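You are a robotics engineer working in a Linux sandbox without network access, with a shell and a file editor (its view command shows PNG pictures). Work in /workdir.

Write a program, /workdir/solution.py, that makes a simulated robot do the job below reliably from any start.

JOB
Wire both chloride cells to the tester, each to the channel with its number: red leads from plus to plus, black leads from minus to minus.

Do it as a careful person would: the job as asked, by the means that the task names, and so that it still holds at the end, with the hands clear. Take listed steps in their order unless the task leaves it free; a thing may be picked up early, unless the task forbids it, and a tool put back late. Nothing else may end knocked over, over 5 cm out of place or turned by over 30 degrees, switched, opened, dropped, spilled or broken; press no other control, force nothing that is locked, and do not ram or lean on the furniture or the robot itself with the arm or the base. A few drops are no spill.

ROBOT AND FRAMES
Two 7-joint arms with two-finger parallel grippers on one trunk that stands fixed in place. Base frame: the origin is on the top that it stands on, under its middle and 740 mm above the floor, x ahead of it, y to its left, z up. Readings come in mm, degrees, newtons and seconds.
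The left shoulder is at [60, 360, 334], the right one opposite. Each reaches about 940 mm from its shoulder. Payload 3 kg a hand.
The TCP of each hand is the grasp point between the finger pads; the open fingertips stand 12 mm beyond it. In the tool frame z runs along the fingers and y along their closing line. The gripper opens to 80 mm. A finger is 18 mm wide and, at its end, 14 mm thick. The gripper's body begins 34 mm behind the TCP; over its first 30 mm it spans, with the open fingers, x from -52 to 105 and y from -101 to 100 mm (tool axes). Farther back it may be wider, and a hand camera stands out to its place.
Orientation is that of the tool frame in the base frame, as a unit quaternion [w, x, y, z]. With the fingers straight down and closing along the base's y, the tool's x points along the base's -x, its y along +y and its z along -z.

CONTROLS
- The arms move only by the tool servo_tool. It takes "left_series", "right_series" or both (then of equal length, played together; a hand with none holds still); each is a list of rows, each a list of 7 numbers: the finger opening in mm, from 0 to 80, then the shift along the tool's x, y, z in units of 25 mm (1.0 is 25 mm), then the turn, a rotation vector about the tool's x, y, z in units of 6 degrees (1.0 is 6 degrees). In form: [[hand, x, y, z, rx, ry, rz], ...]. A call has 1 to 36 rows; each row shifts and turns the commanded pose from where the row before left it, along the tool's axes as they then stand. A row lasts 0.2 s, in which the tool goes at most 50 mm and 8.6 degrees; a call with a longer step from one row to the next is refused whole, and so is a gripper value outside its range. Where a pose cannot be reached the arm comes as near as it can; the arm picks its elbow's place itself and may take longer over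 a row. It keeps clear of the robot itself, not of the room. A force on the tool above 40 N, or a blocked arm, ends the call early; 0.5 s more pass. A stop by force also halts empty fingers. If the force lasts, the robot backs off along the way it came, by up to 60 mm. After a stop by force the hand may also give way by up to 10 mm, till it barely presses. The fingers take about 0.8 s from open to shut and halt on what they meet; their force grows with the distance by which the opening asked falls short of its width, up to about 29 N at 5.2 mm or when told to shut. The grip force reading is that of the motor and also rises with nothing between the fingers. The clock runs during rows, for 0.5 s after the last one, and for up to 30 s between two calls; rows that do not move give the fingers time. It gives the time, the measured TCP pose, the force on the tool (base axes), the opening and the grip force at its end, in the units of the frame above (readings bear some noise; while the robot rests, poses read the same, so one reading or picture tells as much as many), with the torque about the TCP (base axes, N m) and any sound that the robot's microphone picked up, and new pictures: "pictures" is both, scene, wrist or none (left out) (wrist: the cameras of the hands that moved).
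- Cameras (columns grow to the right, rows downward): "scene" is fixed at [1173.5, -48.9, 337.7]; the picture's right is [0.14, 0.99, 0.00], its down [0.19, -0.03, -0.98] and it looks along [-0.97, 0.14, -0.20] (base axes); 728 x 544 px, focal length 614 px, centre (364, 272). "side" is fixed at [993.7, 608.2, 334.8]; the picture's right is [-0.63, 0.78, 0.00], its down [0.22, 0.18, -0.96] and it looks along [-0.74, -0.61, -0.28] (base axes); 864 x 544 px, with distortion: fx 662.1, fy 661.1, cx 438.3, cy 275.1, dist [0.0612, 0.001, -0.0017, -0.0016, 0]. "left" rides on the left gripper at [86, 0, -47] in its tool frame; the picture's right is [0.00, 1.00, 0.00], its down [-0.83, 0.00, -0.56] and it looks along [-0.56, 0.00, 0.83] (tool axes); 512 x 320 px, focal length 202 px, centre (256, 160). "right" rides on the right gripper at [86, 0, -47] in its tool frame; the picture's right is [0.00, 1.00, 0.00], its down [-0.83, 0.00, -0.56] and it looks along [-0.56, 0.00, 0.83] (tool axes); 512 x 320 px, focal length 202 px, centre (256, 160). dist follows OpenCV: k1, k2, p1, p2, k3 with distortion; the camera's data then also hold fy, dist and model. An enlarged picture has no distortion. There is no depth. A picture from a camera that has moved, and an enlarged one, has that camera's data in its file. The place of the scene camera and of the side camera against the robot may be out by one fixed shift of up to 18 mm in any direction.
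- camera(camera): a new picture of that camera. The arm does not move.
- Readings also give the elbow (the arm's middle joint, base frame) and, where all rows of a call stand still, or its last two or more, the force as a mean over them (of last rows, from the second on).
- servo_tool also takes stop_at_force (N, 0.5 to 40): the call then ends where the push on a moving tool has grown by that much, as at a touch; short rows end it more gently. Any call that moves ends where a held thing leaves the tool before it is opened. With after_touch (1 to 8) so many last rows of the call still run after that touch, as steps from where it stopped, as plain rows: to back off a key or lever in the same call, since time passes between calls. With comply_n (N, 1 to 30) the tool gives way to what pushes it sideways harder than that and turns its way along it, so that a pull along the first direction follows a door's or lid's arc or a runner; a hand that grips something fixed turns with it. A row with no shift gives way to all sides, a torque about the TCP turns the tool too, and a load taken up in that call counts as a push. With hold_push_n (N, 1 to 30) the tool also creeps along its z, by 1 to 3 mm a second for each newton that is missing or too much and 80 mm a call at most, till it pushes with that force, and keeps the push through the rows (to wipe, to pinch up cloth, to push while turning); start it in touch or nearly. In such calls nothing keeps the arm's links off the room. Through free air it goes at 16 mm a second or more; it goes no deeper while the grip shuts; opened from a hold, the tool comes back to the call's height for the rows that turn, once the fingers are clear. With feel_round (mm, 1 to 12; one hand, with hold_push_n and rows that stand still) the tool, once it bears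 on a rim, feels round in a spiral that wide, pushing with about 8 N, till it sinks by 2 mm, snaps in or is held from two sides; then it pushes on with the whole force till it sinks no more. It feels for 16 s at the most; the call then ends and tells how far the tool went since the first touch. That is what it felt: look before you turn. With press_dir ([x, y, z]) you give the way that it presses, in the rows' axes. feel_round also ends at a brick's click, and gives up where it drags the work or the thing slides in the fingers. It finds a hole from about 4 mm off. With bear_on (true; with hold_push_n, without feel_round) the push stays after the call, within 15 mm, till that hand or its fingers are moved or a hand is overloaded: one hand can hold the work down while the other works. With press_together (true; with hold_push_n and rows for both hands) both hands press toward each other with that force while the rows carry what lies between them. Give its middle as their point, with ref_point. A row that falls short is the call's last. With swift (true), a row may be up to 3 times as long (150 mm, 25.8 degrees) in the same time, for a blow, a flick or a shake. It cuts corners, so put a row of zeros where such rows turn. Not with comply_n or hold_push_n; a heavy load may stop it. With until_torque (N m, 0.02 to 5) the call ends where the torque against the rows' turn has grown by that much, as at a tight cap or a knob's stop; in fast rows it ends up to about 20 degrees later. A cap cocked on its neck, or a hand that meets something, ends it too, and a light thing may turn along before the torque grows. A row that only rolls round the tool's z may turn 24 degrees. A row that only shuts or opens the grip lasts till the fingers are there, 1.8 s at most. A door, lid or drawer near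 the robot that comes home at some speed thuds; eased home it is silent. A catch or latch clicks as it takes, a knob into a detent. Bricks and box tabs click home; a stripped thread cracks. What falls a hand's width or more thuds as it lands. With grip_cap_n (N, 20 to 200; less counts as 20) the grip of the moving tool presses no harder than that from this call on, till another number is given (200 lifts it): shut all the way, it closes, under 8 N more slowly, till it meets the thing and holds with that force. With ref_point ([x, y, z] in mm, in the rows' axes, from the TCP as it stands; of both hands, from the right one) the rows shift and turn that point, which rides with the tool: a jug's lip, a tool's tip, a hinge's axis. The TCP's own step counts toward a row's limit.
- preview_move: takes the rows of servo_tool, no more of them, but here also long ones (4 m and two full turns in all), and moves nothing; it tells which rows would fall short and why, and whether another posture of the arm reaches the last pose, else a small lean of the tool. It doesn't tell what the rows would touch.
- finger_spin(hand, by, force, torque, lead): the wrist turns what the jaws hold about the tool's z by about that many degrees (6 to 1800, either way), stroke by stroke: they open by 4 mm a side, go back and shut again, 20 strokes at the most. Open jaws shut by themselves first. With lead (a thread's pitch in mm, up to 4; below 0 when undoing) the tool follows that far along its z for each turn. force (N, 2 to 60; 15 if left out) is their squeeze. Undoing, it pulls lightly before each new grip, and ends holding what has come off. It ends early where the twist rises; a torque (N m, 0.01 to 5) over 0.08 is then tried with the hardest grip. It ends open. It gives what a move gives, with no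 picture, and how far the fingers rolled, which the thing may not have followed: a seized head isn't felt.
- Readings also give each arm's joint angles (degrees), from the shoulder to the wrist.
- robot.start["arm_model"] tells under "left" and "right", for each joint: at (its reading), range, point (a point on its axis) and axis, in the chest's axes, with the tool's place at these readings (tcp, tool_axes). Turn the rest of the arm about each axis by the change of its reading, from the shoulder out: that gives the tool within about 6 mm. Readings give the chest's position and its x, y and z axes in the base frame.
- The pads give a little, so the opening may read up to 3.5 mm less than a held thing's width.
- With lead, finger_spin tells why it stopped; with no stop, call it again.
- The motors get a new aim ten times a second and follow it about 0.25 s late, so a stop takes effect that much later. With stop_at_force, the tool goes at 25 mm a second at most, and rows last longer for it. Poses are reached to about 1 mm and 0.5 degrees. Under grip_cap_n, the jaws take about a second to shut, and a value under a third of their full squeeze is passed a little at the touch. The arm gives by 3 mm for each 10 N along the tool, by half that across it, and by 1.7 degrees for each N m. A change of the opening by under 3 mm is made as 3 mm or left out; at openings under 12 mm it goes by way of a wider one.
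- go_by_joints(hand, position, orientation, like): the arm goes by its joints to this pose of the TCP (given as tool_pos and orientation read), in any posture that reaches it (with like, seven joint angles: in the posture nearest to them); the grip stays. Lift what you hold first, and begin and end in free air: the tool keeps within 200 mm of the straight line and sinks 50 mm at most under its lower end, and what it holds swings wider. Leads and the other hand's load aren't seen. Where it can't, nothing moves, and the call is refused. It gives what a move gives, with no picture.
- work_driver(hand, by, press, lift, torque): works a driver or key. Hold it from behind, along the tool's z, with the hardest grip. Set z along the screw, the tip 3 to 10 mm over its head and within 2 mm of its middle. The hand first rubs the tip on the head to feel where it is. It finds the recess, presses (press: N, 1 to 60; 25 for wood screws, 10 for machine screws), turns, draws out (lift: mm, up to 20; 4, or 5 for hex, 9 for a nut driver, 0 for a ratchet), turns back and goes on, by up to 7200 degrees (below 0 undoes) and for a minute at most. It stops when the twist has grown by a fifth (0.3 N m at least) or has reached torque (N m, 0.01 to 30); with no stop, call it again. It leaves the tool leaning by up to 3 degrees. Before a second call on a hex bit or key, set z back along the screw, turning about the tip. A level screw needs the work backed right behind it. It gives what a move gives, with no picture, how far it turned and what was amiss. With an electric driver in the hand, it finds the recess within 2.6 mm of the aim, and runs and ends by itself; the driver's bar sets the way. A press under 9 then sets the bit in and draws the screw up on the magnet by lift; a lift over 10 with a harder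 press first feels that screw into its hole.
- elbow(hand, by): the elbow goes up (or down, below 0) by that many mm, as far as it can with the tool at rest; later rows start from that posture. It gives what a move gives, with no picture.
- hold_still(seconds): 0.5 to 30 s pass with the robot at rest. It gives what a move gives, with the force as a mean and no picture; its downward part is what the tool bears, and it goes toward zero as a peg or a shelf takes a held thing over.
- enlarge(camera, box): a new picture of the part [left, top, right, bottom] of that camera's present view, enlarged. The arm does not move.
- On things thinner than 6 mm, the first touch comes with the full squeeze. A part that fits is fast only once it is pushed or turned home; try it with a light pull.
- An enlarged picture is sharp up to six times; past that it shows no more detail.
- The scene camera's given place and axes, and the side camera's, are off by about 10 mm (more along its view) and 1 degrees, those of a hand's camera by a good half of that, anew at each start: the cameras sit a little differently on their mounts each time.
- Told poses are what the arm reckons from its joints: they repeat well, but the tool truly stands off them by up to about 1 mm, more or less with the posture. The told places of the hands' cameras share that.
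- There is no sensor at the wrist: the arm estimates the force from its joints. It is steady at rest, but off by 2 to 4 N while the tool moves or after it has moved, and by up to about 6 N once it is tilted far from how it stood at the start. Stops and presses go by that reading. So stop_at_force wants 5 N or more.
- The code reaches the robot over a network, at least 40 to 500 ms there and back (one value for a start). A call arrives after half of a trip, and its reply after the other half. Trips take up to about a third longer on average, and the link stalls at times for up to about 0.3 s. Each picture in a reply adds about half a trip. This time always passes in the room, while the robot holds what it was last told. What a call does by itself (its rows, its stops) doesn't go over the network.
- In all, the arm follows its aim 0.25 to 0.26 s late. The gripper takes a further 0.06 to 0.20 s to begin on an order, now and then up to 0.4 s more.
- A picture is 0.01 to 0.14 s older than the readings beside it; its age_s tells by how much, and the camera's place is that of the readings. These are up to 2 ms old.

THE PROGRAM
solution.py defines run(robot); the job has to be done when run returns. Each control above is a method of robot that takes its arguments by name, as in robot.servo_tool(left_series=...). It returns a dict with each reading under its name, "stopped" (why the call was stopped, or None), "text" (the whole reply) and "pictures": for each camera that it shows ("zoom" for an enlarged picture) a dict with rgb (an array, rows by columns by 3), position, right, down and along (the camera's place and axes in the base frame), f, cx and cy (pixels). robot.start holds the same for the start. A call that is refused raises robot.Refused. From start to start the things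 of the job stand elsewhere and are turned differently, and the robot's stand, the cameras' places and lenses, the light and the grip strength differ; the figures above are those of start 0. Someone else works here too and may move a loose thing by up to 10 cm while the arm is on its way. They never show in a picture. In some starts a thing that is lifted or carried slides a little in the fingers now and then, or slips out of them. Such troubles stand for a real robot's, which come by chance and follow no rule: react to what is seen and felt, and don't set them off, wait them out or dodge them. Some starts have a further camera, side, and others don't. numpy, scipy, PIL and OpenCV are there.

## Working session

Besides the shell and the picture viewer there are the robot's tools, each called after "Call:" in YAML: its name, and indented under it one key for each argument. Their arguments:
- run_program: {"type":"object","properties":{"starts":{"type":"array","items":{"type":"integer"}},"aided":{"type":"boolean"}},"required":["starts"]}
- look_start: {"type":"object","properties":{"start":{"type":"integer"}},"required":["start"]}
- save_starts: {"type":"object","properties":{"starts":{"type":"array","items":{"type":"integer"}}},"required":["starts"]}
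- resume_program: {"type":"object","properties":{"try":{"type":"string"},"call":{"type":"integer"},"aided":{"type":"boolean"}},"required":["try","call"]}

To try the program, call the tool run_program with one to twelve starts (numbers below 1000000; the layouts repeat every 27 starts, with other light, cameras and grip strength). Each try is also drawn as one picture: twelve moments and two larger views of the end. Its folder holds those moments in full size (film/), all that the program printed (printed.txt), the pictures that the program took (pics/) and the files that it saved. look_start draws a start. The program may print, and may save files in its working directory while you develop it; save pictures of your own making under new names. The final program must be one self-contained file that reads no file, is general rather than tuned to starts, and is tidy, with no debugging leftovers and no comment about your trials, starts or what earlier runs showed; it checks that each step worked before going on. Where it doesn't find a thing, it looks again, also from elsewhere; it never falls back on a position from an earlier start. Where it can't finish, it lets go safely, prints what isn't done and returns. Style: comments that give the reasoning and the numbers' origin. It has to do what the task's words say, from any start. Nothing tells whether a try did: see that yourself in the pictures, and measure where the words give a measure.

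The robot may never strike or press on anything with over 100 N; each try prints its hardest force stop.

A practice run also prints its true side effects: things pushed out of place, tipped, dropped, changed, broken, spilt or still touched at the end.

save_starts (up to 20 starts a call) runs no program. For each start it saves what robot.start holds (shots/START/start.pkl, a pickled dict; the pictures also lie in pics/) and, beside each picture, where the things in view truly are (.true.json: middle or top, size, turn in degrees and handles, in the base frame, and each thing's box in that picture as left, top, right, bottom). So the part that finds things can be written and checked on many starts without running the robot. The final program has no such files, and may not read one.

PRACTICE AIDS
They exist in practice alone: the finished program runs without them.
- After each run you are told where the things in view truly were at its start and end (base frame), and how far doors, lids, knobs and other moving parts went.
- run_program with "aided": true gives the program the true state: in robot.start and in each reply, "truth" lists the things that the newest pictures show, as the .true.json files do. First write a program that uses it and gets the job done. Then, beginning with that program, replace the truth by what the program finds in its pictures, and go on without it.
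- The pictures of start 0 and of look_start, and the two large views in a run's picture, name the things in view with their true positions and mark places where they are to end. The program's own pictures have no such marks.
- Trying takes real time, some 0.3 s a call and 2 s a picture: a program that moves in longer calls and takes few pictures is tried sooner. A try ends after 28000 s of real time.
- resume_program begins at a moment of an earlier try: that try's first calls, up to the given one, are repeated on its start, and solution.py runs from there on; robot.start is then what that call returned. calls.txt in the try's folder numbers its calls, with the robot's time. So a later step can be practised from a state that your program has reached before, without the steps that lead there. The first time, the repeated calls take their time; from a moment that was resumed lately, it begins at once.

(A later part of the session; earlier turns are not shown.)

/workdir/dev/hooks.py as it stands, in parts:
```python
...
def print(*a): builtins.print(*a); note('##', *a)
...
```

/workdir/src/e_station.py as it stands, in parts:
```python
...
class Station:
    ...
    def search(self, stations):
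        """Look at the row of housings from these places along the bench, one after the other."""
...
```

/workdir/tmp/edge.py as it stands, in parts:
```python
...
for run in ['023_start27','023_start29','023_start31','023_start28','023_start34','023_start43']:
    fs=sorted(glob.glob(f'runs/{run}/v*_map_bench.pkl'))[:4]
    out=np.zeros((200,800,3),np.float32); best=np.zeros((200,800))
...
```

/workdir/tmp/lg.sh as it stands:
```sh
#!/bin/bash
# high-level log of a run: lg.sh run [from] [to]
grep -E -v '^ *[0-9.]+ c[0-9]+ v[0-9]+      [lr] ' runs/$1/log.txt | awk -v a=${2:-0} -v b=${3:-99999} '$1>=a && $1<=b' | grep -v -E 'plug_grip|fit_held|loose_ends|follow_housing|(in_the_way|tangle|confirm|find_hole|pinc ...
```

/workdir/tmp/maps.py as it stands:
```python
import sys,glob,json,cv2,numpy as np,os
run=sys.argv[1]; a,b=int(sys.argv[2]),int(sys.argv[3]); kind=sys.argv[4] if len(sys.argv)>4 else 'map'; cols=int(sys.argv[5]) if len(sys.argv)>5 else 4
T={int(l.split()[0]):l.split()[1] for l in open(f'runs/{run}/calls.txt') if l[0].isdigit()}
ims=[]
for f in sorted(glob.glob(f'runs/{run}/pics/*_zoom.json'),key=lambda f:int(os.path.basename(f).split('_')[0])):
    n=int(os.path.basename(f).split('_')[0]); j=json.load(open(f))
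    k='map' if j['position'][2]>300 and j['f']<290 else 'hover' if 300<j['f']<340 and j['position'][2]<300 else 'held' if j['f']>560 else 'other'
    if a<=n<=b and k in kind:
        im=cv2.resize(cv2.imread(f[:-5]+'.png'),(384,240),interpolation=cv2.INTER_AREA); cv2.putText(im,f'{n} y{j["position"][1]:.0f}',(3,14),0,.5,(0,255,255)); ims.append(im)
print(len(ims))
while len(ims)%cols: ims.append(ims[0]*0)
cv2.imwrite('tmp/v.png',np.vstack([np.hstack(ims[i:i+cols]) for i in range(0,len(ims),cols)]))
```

View /workdir/tmp/v.png

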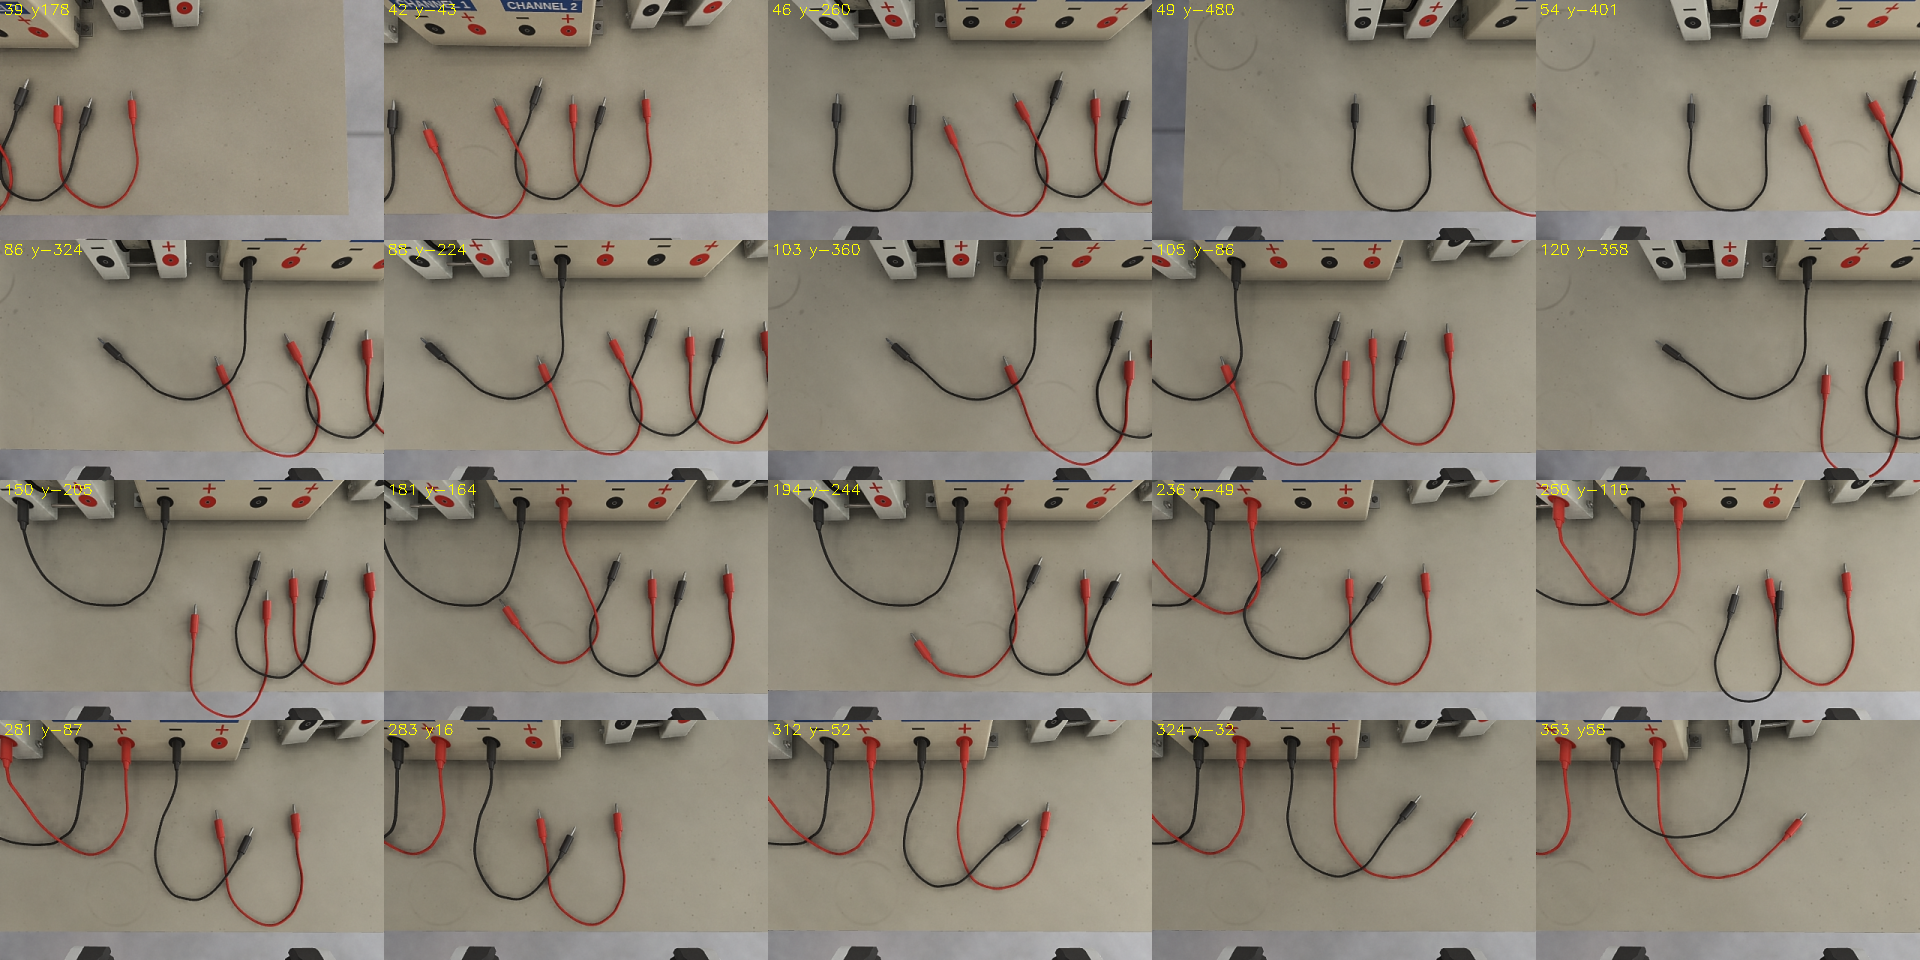

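```bash
cd /workdir && tmp/lg.sh 032_start23 400 760 175 | grep -v -E 'line_up|hover_look|calibrate|find_cell|survey|tangle'; python tmp/maps.py 032_start23 230 460 map 5
```

```text
 411.6 c209 v57 drag [H[278.3 120.4   3.2], H[286.  123.7   6.2]] -> None
 414.7 c211 v58 find_lead [Wire(channel 2 minus)] -> [, [Plug(b [429.8  -8.6] 12 s0.99), Plug(b [ 534.2 -108.1] 18 s0.96)]]
 414.7 c211 v58 in_the_way [, Wire(channel 2 minus), Plug(b [429.8  -8.6] 12 s0.99), [Plug(b [429.8  -8.6] 12 s0.99), Plug(b [ 534.2 -108.1] 18 s0.96)]] -> Plug(r [407.6  76.9
 414.7 c211 v58 choose [, Wire(channel 2 minus), [Plug(b [429.8  -8.6] 12 s0.99), Plug(b [ 534.2 -108.1] 18 s0.96)], None] -> Plug(b [ 534.2 -108.1] 18 s0.96)
 465.6 c237 v64 find_lead [Wire(channel 2 minus)] -> [, [Plug(b [422.2  13.1] -18 s0.96)]]
 465.6 c237 v64 choose [, Wire(channel 2 minus), [Plug(b [422.2  13.1] -18 s0.96)], None] -> Plug(b [422.2  13.1] -18 s0.96)
 465.6 c237 v64 in_the_way [, Wire(channel 2 minus), Plug(b [422.2  13.1] -18 s0.96), [Plug(b [422.2  13.1] -18 s0.96)]] -> Plug(r [407.6  76.9] 6 s1.00)
 468.2 c239 v65 find_lead [Wire(channel 2 plus)] -> [, [Plug(r [413.5 -45.5] 0 s1.00), Plug(r [405.6  76.9] 6 s0.98)]]
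 468.2 c239 v65 choose [, Wire(channel 2 plus), [Plug(r [413.5 -45.5] 0 s1.00), Plug(r [405.6  76.9] 6 s0.98)], Plug(r [407.6  76.9] 6 s1.00)] -> Plug(r [405.6  76.9] 6 s0.98)
 516.3 c263 v71 find_lead [Wire(channel 2 minus)] -> [, [Plug(b [384.8  68.6] -24 s0.94)]]
 516.3 c263 v71 choose [, Wire(channel 2 minus), [Plug(b [384.8  68.6] -24 s0.94)], None] -> Plug(b [384.8  68.6] -24 s0.94)
 516.3 c263 v71 in_the_way [, Wire(channel 2 minus), Plug(b [384.8  68.6] -24 s0.94), [Plug(b [384.8  68.6] -24 s0.94)]] -> Plug(r [419.7 -61.6] 54 s1.00)
 516.3 c263 v71 in_the_way [, Wire(channel 2 plus), Plug(r [419.7 -61.6] 54 s1.00)] -> Plug(b [384.8  68.6] -24 s0.94)
 520.0 c265 v72 tug_grip [, Wire(channel 2 plus), Plug(r [421.7 -61.6] 54 s1.00)] -> Grip(Pose([429.7 -50.6  14.4] y54 l20) b18 y0 p0)
 520.0 c265 v72 free_place [, Wire(channel 2 plus), [421.7 -52.6], Grip(Pose([429.7 -50.6  14.4] y54 l20) b18 y0 p0), ] -> Pose([521.6 115.4  14.4] y0 l20)
 544.4 c272 v72 tug [, Wire(channel 2 plus), Plug(r [421.7 -61.6] 54 s1.00)] -> None
 546.7 c274 v73 find_lead [Wire(channel 2 minus)] -> [, [Plug(b [500.9 157.4] -84 s0.96)]]
 546.7 c274 v73 choose [, Wire(channel 2 minus), [Plug(b [500.9 157.4] -84 s0.96)], None] -> Plug(b [500.9 157.4] -84 s0.96)
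 550.5 c276 v74 tug_grip [, Wire(channel 2 minus), Plug(b [498.6 151.8] -87 s1.00)] -> Grip(Pose([511.1  36.8  14.4] y-72 l20) b120 y-0 p128)
 550.5 c276 v74 free_place [, Wire(channel 2 minus), [470.   73.6], Grip(Pose([511.1  36.8  14.4] y-72 l20) b120 y-0 p128), ] -> Pose([ 553.6 -150.4   14.4] y-0 l20)
 576.8 c284 v74 tug [, Wire(channel 2 minus), Plug(b [498.6 151.8] -87 s1.00)] -> None
 596.7 c296 v79 find_lead [Wire(channel 2 minus)] -> [, [Plug(b [413.8 -52.6] 12 s0.97)]]
 596.7 c296 v79 choose [, Wire(channel 2 minus), [Plug(b [413.8 -52.6] 12 s0.97)], None] -> Plug(b [413.8 -52.6] 12 s0.97)
 667.6 c331 v90 find_lead [Wire(channel 2 plus)] -> [, [Plug(r [489.6 113.2] -102 s0.96)]]
 667.6 c331 v90 choose [, Wire(channel 2 plus), [Plug(r [489.6 113.2] -102 s0.96)], None] -> Plug(r [489.6 113.2] -102 s0.96)
 672.6 c333 v91 tug_grip [, Wire(channel 2 plus), Plug(r [487.6 110.5] -97 s1.00)] -> Grip(Pose([505.2  24.8  14.4] y-41 l20) b100 y0 p108)
 672.6 c333 v91 free_place [, Wire(channel 2 plus), [470.  -52.6], Grip(Pose([505.2  24.8  14.4] y-41 l20) b100 y0 p108), ] -> Pose([505.6 129.4  14.4] y0 l20)
 683.4 c338 v91 pinch [Pose([505.2  24.8  14.4] y-41 l20)] !! the fingers did not get hold of the lead
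 683.4 c338 v91 tug [, Wire(channel 2 plus), Plug(r [487.6 110.5] -97 s1.00)] !! the fingers did not get hold of the lead
 683.4 c338 v91 ## connect: the fingers did not get hold of the lead
 710.4 c352 v97 find_lead [Wire(channel 2 plus)] -> [, [Plug(r [489.6 113.2] -102 s0.97)]]
 710.4 c352 v97 choose [, Wire(channel 2 plus), [Plug(r [489.6 113.2] -102 s0.97)], None] -> Plug(r [489.6 113.2] -102 s0.97)
 715.2 c354 v98 tug_grip [, Wire(channel 2 plus), Plug(r [487.9 110.8] -97 s1.00)] -> Grip(Pose([504.6  23.9  14.4] y-62 l20) b100 y0 p108)
 715.2 c354 v98 free_place [, Wire(channel 2 plus), [470.  -52.6], Grip(Pose([504.6  23.9  14.4] y-62 l20) b100 y0 p108), ] -> Pose([505.6 129.4  14.4] y0 l20)
 725.4 c359 v98 pinch [Pose([504.6  23.9  14.4] y-62 l20)] !! the fingers did not get hold of the lead
 725.4 c359 v98 tug [, Wire(channel 2 plus), Plug(r [487.9 110.8] -97 s1.00)] !! the fingers did not get hold of the lead
 725.4 c359 v98 ## connect: the fingers did not get hold of the lead
 754.4 c373 v104 find_lead [Wire(channel 2 plus)] -> [, [Plug(r [489.6 113.2] -102 s0.97)]]
 754.4 c373 v104 choose [, Wire(channel 2 plus), [Plug(r [489.6 113.2] -102 s0.97)], None] -> Plug(r [489.6 113.2] -102 s0.97)
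 759.3 c375 v105 tug_grip [, Wire(channel 2 plus), Plug(r [488.3 110.8] -97 s1.00)] -> Grip(Pose([511.7  23.5  12. ] y-39 l0) b100 y-0 p108)
 759.3 c375 v105 free_place [, Wire(channel 2 plus), [470.  -52.6], Grip(Pose([511.7  23.5  12. ] y-39 l0) b100 y-0 p108), ] -> Pose([510.  129.4  12. ] y-0 l0)
32
```

View /workdir/tmp/v.png

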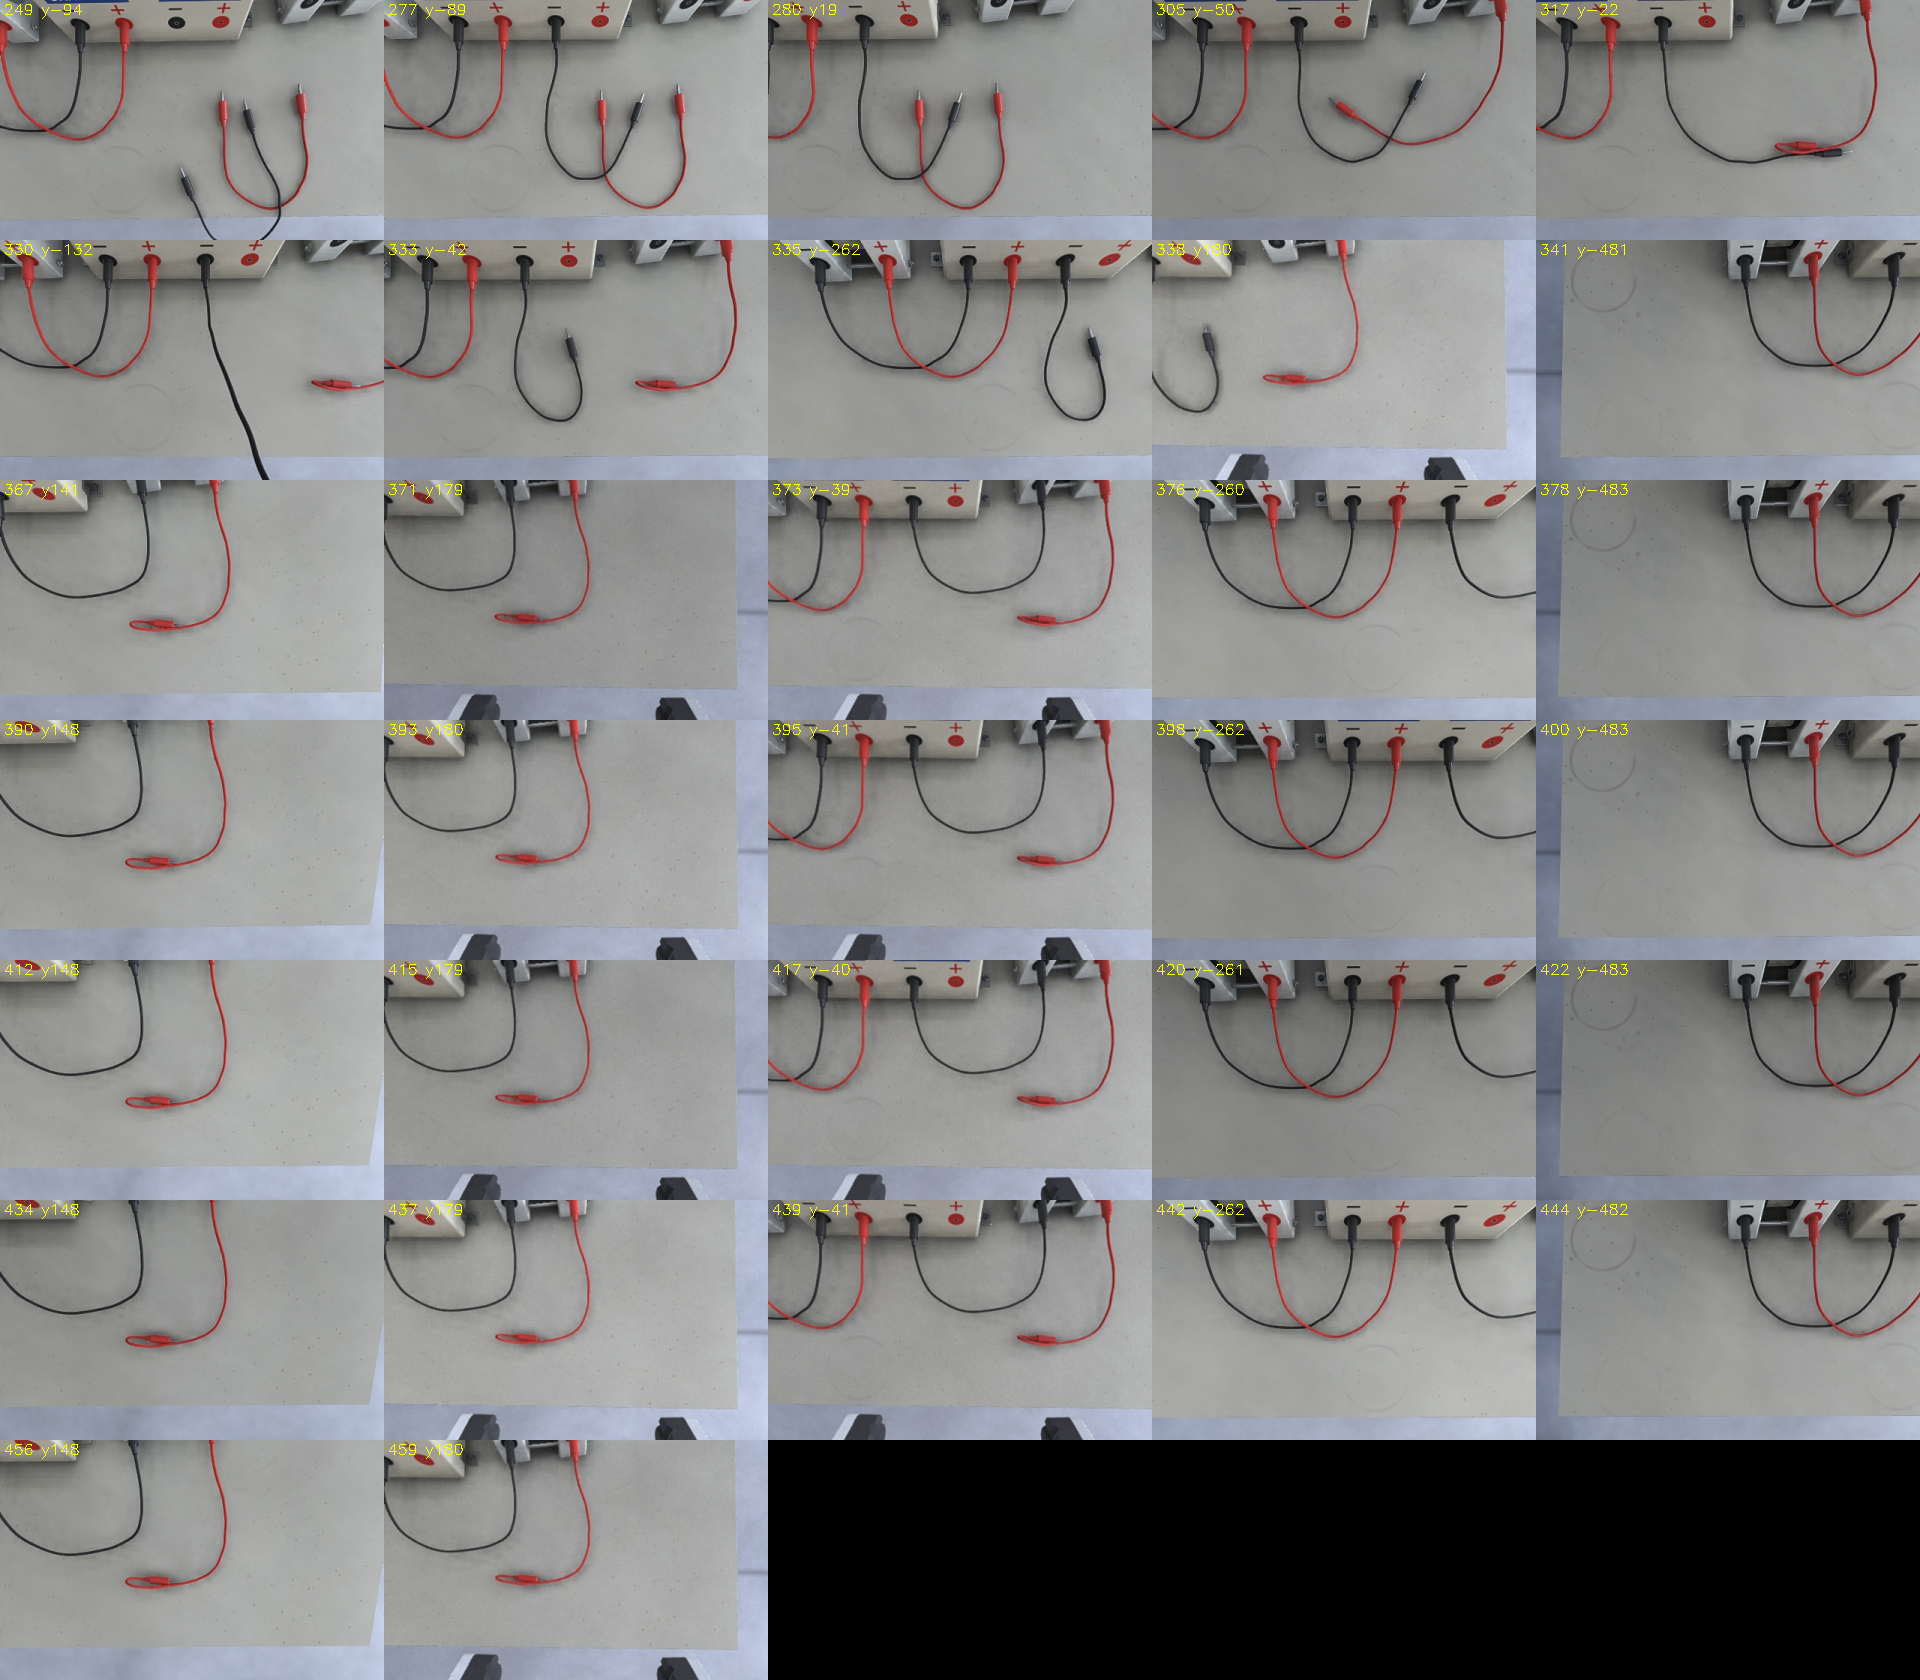

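```bash
cd /workdir && tmp/lg.sh 032_start131 380 800 165 | grep -v -E 'line_up|hover_look|calibrate|find_cell|survey|tangle|choose'; python tmp/maps.py 032_start131 200 420 map 5
```

```text
 406.9 c214 v57 drag [H[278.3 120.6   3.7], H[282.  124.    6.7]] -> None
 409.8 c216 v58 find_lead [Wire(channel 2 minus)] -> [, [Plug(b [424.8  -3.6] 24 s0.98), Plug(b [461.6 -49.9] -6 s0.85)]]
 409.8 c216 v58 in_the_way [, Wire(channel 2 minus), Plug(b [424.8  -3.6] 24 s0.98), [Plug(b [424.8  -3.6] 24 s0.98), Plug(b [461.6 -49.9] -6 s0.85)]] -> Plug(r [407
 414.7 c218 v59 tug_grip [, Wire(channel 2 minus), Plug(b [464.2 -55.4] -1 s1.00)] -> Grip(Pose([570.5 -56.7  14.4] y30 l20) b110 y-0 p64)
 414.7 c218 v59 free_place [, Wire(channel 2 minus), [ 464.2 -113.5], Grip(Pose([570.5 -56.7  14.4] y30 l20) b110 y-0 p64), ] -> Pose([ 557.6 -113.5   14.4] y-0 l20)
 435.8 c225 v59 tug [, Wire(channel 2 minus), Plug(b [464.2 -55.4] -1 s1.00)] -> None
 437.8 c227 v60 find_lead [Wire(channel 2 minus)] -> [, [Plug(b [425.5   0.5] 0 s0.91), Plug(b [ 453.5 -111.5] 0 s0.90)]]
 437.8 c227 v60 in_the_way [, Wire(channel 2 minus), Plug(b [425.5   0.5] 0 s0.91), [Plug(b [425.5   0.5] 0 s0.91), Plug(b [ 453.5 -111.5] 0 s0.90)]] -> Plug(r [407.
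 484.1 c253 v66 find_lead [Wire(channel 2 minus)] -> [, [Plug(b [420.2  13.1] -18 s0.95)]]
 484.1 c253 v66 in_the_way [, Wire(channel 2 minus), Plug(b [420.2  13.1] -18 s0.95), [Plug(b [420.2  13.1] -18 s0.95)]] -> Plug(r [407.6  76.9] 6 s1.00)
 486.7 c255 v67 find_lead [Wire(channel 2 plus)] -> [, [Plug(r [421.6 -43.1] 6 s1.00), Plug(r [407.6  76.9] 6 s0.98)]]
 537.3 c283 v73 find_lead [Wire(channel 2 minus)] -> [, [Plug(b [378.8  66.6] -24 s0.92)]]
 537.3 c283 v73 in_the_way [, Wire(channel 2 minus), Plug(b [378.8  66.6] -24 s0.92), [Plug(b [378.8  66.6] -24 s0.92)]] -> Plug(r [419.7 -63.6] 54 s1.00)
 537.3 c283 v73 in_the_way [, Wire(channel 2 plus), Plug(r [419.7 -63.6] 54 s1.00)] -> Plug(b [378.8  66.6] -24 s0.92)
 540.9 c285 v74 tug_grip [, Wire(channel 2 plus), Plug(r [421.  -62.6] 54 s1.00)] -> Grip(Pose([429.  -51.5  14.4] y54 l20) b18 y0 p0)
 540.9 c285 v74 free_place [, Wire(channel 2 plus), [421.  -51.6], Grip(Pose([429.  -51.5  14.4] y54 l20) b18 y0 p0), ] -> Pose([521.6 116.4  14.4] y0 l20)
 565.4 c292 v74 tug [, Wire(channel 2 plus), Plug(r [421.  -62.6] 54 s1.00)] -> None
 567.6 c294 v75 find_lead [Wire(channel 2 minus)] -> [, [Plug(b [506.9 119.4] -84 s1.00)]]
 567.6 c294 v75 in_the_way [, Wire(channel 2 minus), Plug(b [506.9 119.4] -84 s1.00), [Plug(b [506.9 119.4] -84 s1.00)]] -> Plug(r [336.8  87.9] 162 s0.88)
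 592.8 c306 v80 find_lead [Wire(channel 2 plus)] -> [, [Plug(r [480.6  -2.3] 144 s0.96)]]
 597.5 c308 v81 tug_grip [, Wire(channel 2 plus), Plug(r [484.6  -6.3] 144 s0.97)] -> Grip(Pose([425.2   9.2  14.4] y-88 l20) b80 y0 p98)
 597.5 c308 v81 free_place [, Wire(channel 2 plus), [470.  -51.6], Grip(Pose([425.2   9.2  14.4] y-88 l20) b80 y0 p98), ] -> Pose([513.6 116.4  14.4] y0 l20)
 609.0 c312 v81 pinch [Pose([425.2   9.2  14.4] y-88 l20)] !! the fingers did not get hold of the lead
 609.0 c312 v81 tug [, Wire(channel 2 plus), Plug(r [484.6  -6.3] 144 s0.97)] !! the fingers did not get hold of the lead
 609.0 c312 v81 ## connect: the fingers did not get hold of the lead
 639.6 c330 v88 drag [H[299.4  51.9 -34.7], H[337.1  73.5 -13.7]] !! the fingers met the cell
 639.6 c330 v88 ## connect: the fingers met the cell
 658.7 c340 v91 drag [H[299.5  51.6 -34.7], H[337.2  73.2 -13.7]] !! the fingers met the cell
 658.7 c340 v91 ## connect: the fingers met the cell
 677.8 c350 v94 drag [H[299.6  51.5 -34.7], H[337.3  73.1 -13.7]] !! the fingers met the cell
 677.8 c350 v94 ## connect: the fingers met the cell
 697.7 c360 v97 drag [H[299.7  51.4 -34.7], H[337.4  73.  -13.7]] !! the fingers met the cell
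 697.7 c360 v97 ## connect: the fingers met the cell
 716.9 c370 v100 drag [H[299.4  51.5 -34.7], H[337.1  73.1 -13.7]] !! the fingers met the cell
 716.9 c370 v100 ## connect: the fingers met the cell
 736.0 c380 v103 drag [H[299.7  51.2 -34.7], H[337.4  72.8 -13.7]] !! the fingers met the cell
 736.0 c380 v103 ## connect: the fingers met the cell
 754.9 c390 v106 drag [H[299.4  51.5 -34.7], H[337.1  73.1 -13.7]] !! the fingers met the cell
 754.9 c390 v106 ## connect: the fingers met the cell
 774.0 c400 v109 drag [H[299.5  51.6 -34.7], H[337.2  73.2 -13.7]] !! the fingers met the cell
 774.0 c400 v109 ## connect: the fingers met the cell
 793.3 c410 v112 drag [H[299.4  51.6 -34.6], H[337.1  73.3 -13.6]] !! the fingers met the cell
 793.3 c410 v112 ## connect: the fingers met the cell
12
```

View /workdir/tmp/v.png

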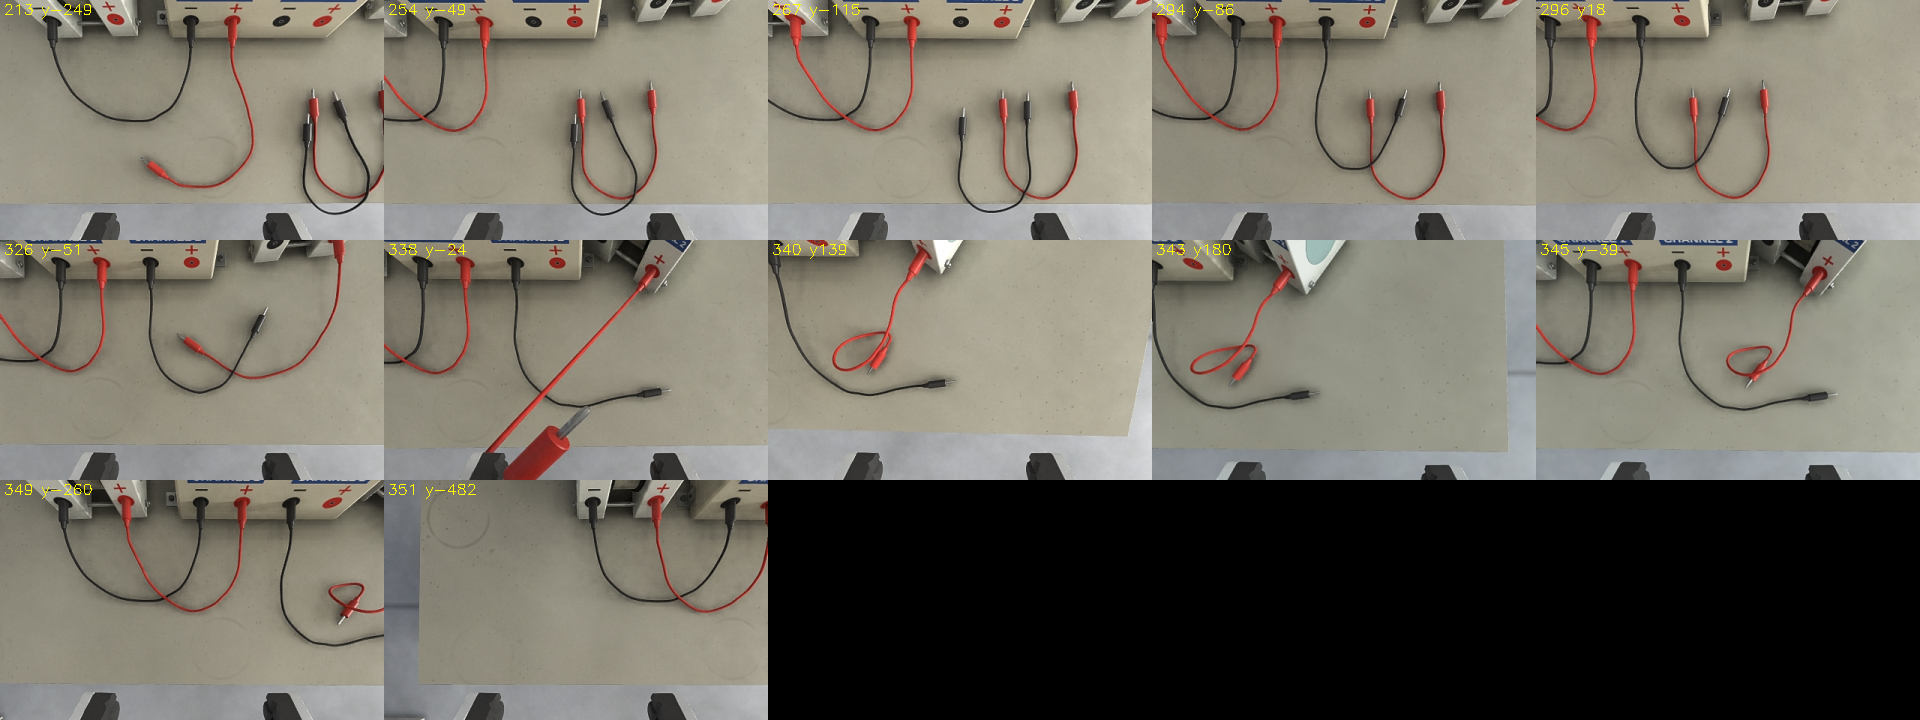

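```bash
cd /workdir && cat > tmp/trap.py <<'E'
import re,glob,sys,numpy as np
num=r'-?[\d.]+'
for f in sorted(sum([glob.glob(f'runs/{p}*/log.txt') for p in sys.argv[1:]],[])):
    seated={}; H=None; out=[]; T=0; trouble=0
    for l in open(f):
        if re.match(r' *[\d.]+ c\d+ v\d+      [lr] ',l): continue
        try: T=float(l.split()[0])
        except: continue
        if '## ' in l and 'Both' not in l: trouble+=1
        m=re.search(r'follow_housing \[H\[([^\]]*)\]',l)
        if m: H=np.array(m[1].split(),float)
        m=re.search(r'push_home \[(cell|channel) (\d) (\w+)',l)
        if m and H is not None:
            seated.setdefault((m[2],m[3]),{})[m[1]]=H.copy()
        m=re.search(r'free_place \[, Wire\((cell|channel) (\d) (\w+)\).* b(-?\d+) y.*-> Pose\(\[([^\]]*)\]',l)
        if m:
            s=seated.get((m[2],m[3]),{})
            if len(s)==1:
                k,H2=next(iter(s.items())); first=k==m[1]; p=np.array(m[5].split(),float)
                cellfirst=m[1]=='cell'
                off={'minus':-47.5,'plus':47.5}[m[3]] if k=='cell' else ({'minus':-99,'plus':-37} if cellfirst else {'minus':37,'plus':99})[m[3]]
                y=H2[1]+off*np.cos(np.radians(H2[2]))+40*np.sin(np.radians(H2[2]))
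                lat=(p[1]-y)*(1 if first else -1)
                half=[w for w in seated if w[0]==m[2] and w[1]!=m[3] and len(seated[w])==1]
                out.append(f'{T:.0f}s:lat{lat:.0f},x{p[0]-float(m[4]):.0f}'+('*' if half else '')) if lat<80 else out.append('.')
    if any(o!='.' for o in out): print(f.split('/')[1],f'T{T:.0f} tr{trouble}',' '.join(out))
E
python tmp/trap.py 02[4-9] 03; ls -d runs/02[4-9]* runs/03* | wc -l
```

```text
024_start55 T684 tr5 . 418s:lat68,x448* . 458s:lat52,x420* 479s:lat48,x424* 504s:lat52,x420* 559s:lat60,x448 .
024_start58 T522 tr0 383s:lat25,x448*
026_start110 T545 tr0 295s:lat75,x523
026_start59 T701 tr0 234s:lat-9,x406* . .
026_start82 T646 tr0 . 419s:lat32,x378* 451s:lat-7,x504* 505s:lat32,x495*
028_start112 T767 tr4 . 585s:lat36,x462* .
032_start104 T914 tr4 265s:lat21,x462* 562s:lat58,x504* 595s:lat49,x434*
032_start131 T1145 tr26 . 541s:lat56,x504* 598s:lat56,x434*
032_start23 T1141 tr10 . 520s:lat58,x504* 550s:lat-36,x434* 673s:lat44,x406 715s:lat44,x406 759s:lat44,x410 804s:lat44,x406 849s:lat44,x410 893s:lat44,x406 964s:lat43,x406 1008s:lat43,x406 1051s:lat43,x406 1095s:lat43,x406 1141s:lat43,x406
032_start77 T945 tr6 609s:lat60,x504* 744s:lat8,x504*
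55
```

```bash
cd /workdir && for r in 77 104; do echo == $r; tmp/lg.sh 032_start$r 130 900 160 | grep -E 'tug |lift_off|part |##|free_place.*!!|drag|reel' ; done; python tmp/maps.py 032_start77 60 330 map 6
```

```text
== 77
 158.1 c79 v27 lift_off [, X(red on top at [ 483.8 -140. ] LINKED)] !! the right hand was stopped: stopped in row 2 (right hand): the held thing left the tool; 
 158.1 c79 v27 ## connect: the right hand was stopped: stopped in row 2 (right hand): the held thing left the tool; the commanded pose is now the measured one
 195.6 c94 v31 lift_off [, X(red on top at [ 483.5 -138.1] LINKED)] -> None
 234.4 c107 v34 tug [, Wire(cell 1 plus), Plug(r [ 460.8 -285.6] 24 s0.99)] -> None
 396.3 c175 v50 lift_off [, X(black on top at [ 503.4 -147.2])] -> None
 475.2 c212 v59 drag [H[278.3 122.2   3.7], H[282.  125.6   6.7]] -> None
 636.4 c276 v74 tug [, Wire(channel 2 plus), Plug(r [420.5 -59.4] 54 s1.00)] -> None
 653.8 c283 v77 free_place [, Wire(channel 2 plus), [554.6 145.9   6.5], Grip(Pose([512.6 109.8  14.4] y1 l20) b18 y0 p0), ] !! there is no free place for a plu
 653.8 c283 v77 lift_off [, X(red on top at [544.5 110.4])] !! there is no free place for a plug
 653.8 c283 v77 ## connect: there is no free place for a plug
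 674.2 c295 v80 drag [H[279.1 123.9   5.4], H[278.7 127.3   8.4]] -> None
 686.2 c301 v83 free_place [, Wire(channel 2 plus), [552.8 142.5   6.5], Grip(Pose([512.2 109.8  14.4] y1 l20) b18 y0 p0), ] !! there is no free place for a plu
 686.2 c301 v83 lift_off [, X(red on top at [543.5 110.1])] !! there is no free place for a plug
 686.2 c301 v83 ## connect: there is no free place for a plug
 701.9 c309 v87 free_place [, Wire(channel 2 plus), [553.2 142.9   6.5], Grip(Pose([512.3 109.7  14.4] y1 l20) b18 y-0 p0), ] !! there is no free place for a pl
 701.9 c309 v87 lift_off [, X(red on top at [543.5 110.5])] !! there is no free place for a plug
 701.9 c309 v87 ## connect: there is no free place for a plug
 717.4 c317 v91 free_place [, Wire(channel 2 plus), [552.8 142.7   6.5], Grip(Pose([512.3 109.8  14.4] y1 l20) b18 y0 p0), ] !! there is no free place for a plu
 717.4 c317 v91 lift_off [, X(red on top at [543.5 110.1])] !! there is no free place for a plug
 717.4 c317 v91 ## connect: there is no free place for a plug
 733.0 c325 v95 free_place [, Wire(channel 2 plus), [553.1 143.3   6.5], Grip(Pose([512.5 109.7  14.4] y1 l20) b18 y0 p0), ] !! there is no free place for a plu
 733.0 c325 v95 lift_off [, X(red on top at [543.5 110.4])] !! there is no free place for a plug
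 733.0 c325 v95 ## connect: there is no free place for a plug
 772.3 c339 v98 tug [, Wire(channel 2 minus), Plug(b [553.  142.8] -106 s1.00)] -> None
== 104
 155.6 c82 v27 lift_off [, X(red on top at [ 485.5 -140.4] LINKED)] -> None
 193.3 c97 v31 lift_off [, X(black on top at [569.7 -98.2])] -> None
 287.6 c141 v41 tug [, Wire(cell 1 plus), Plug(r [ 460.8 -285.6] 24 s0.99)] -> None
 415.2 c208 v57 drag [H[278.2 121.1   3.9], H[281.9 124.5   6.9]] -> None
 444.8 c219 v59 tug [, Wire(channel 2 minus), Plug(b [479.6 -55.1] 6 s0.83)] -> None
 588.9 c286 v74 tug [, Wire(channel 2 plus), Plug(r [433.2 -76.5] 63 s1.00)] -> None
 622.3 c298 v76 tug [, Wire(channel 2 minus), Plug(b [514.8 142.8] -89 s1.00)] -> None
 718.3 c345 v89 ## connect: the fingers did not get hold of the lead
 762.7 c365 v96 ## connect: the fingers did not get hold of the lead
 806.5 c385 v103 ## connect: the fingers did not get hold of the lead
 825.0 c395 v106 ## connect: the fingers did not get hold of the lead
15
```

View /workdir/tmp/v.png

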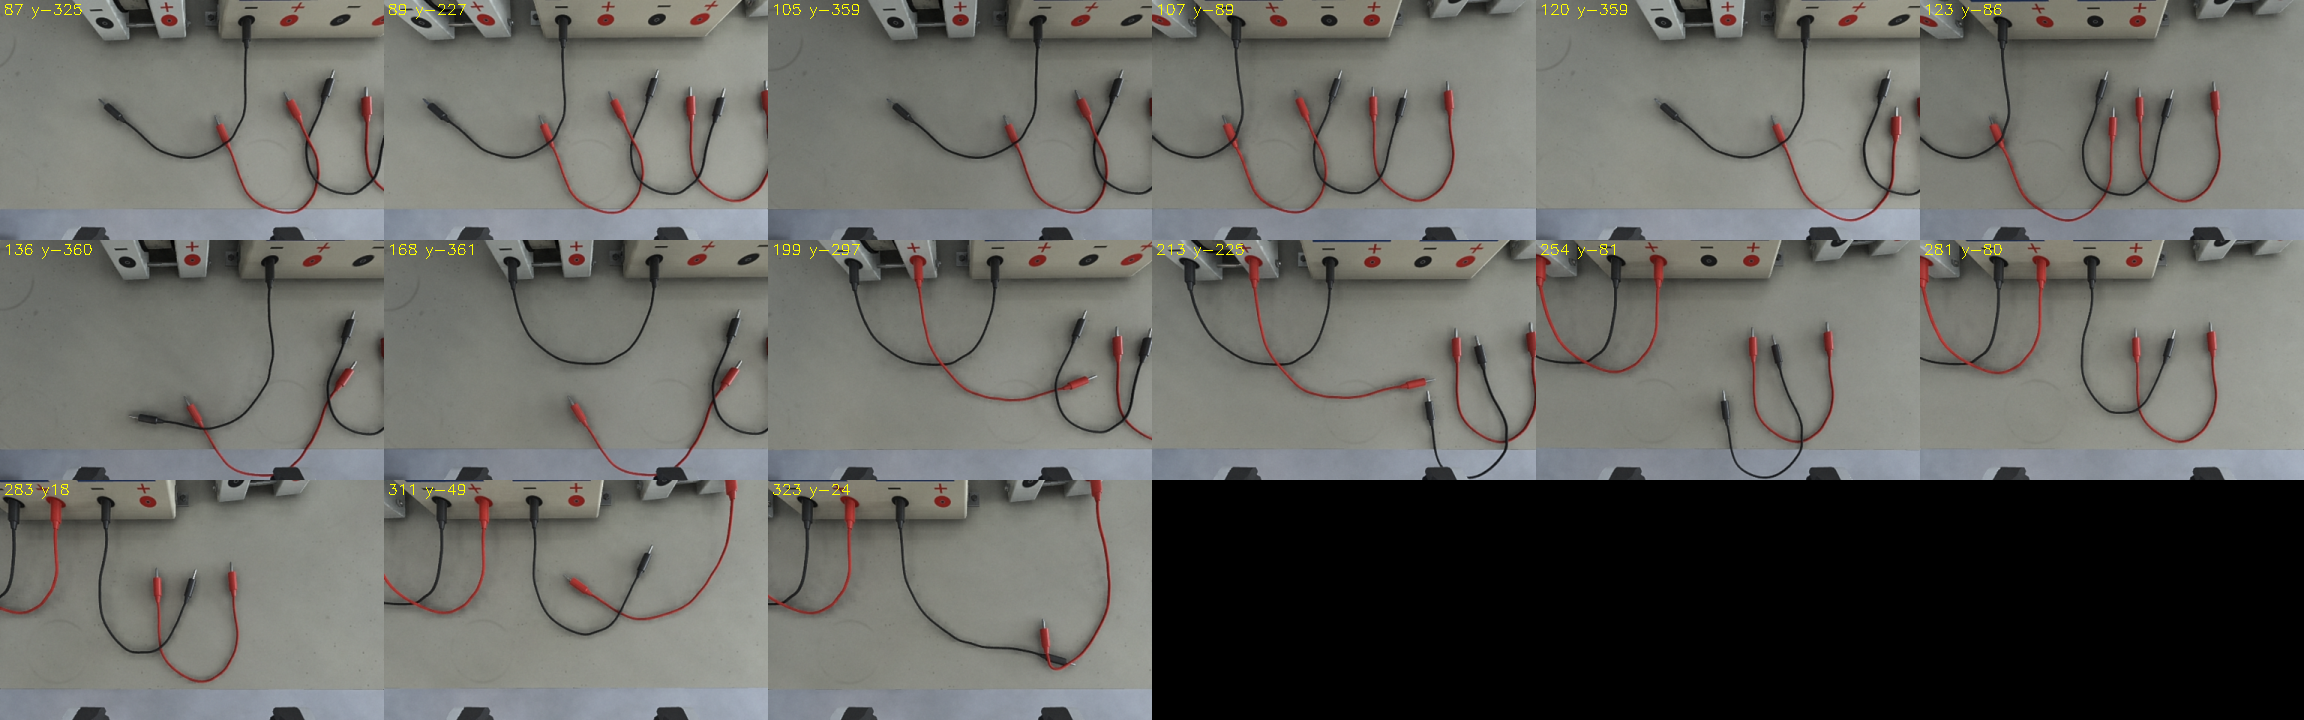

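```bash
cd /workdir && cat > tmp/states.py <<'E'
import sys,re,pickle,glob,cv2,numpy as np
# states.py run:time ... -> last map before that time and the first after it
ims=[]
for a in sys.argv[1:]:
    run,t=a.split(':'); t=float(t)
    vs=[]
    for f in sorted(glob.glob(f'runs/{run}/v*_map_bench.pkl')):
        d=pickle.load(open(f,'rb')); vs.append((d['time'],d['rgb']))
    before=[v for v in vs if v[0]<t][-1:]; after=[v for v in vs if v[0]>t][:1]
    for tt,im in before+after:
        im=cv2.resize(im[...,::-1],(384,240),interpolation=cv2.INTER_AREA); cv2.putText(im,f'{run} {tt:.0f}',(3,230),0,.5,(0,90,0)); ims.append(im)
cols=4
while len(ims)%cols: ims.append(ims[0]*0)
cv2.imwrite('tmp/v.png',np.vstack([np.hstack(ims[i:i+cols]) for i in range(0,len(ims),cols)]))
E
python tmp/states.py 024_start55:418 024_start55:479 024_start58:383 026_start59:234 026_start82:419 026_start82:451 026_start82:505 028_start112:585 032_start104:265 026_start110:295
```

```text
(no output)
```

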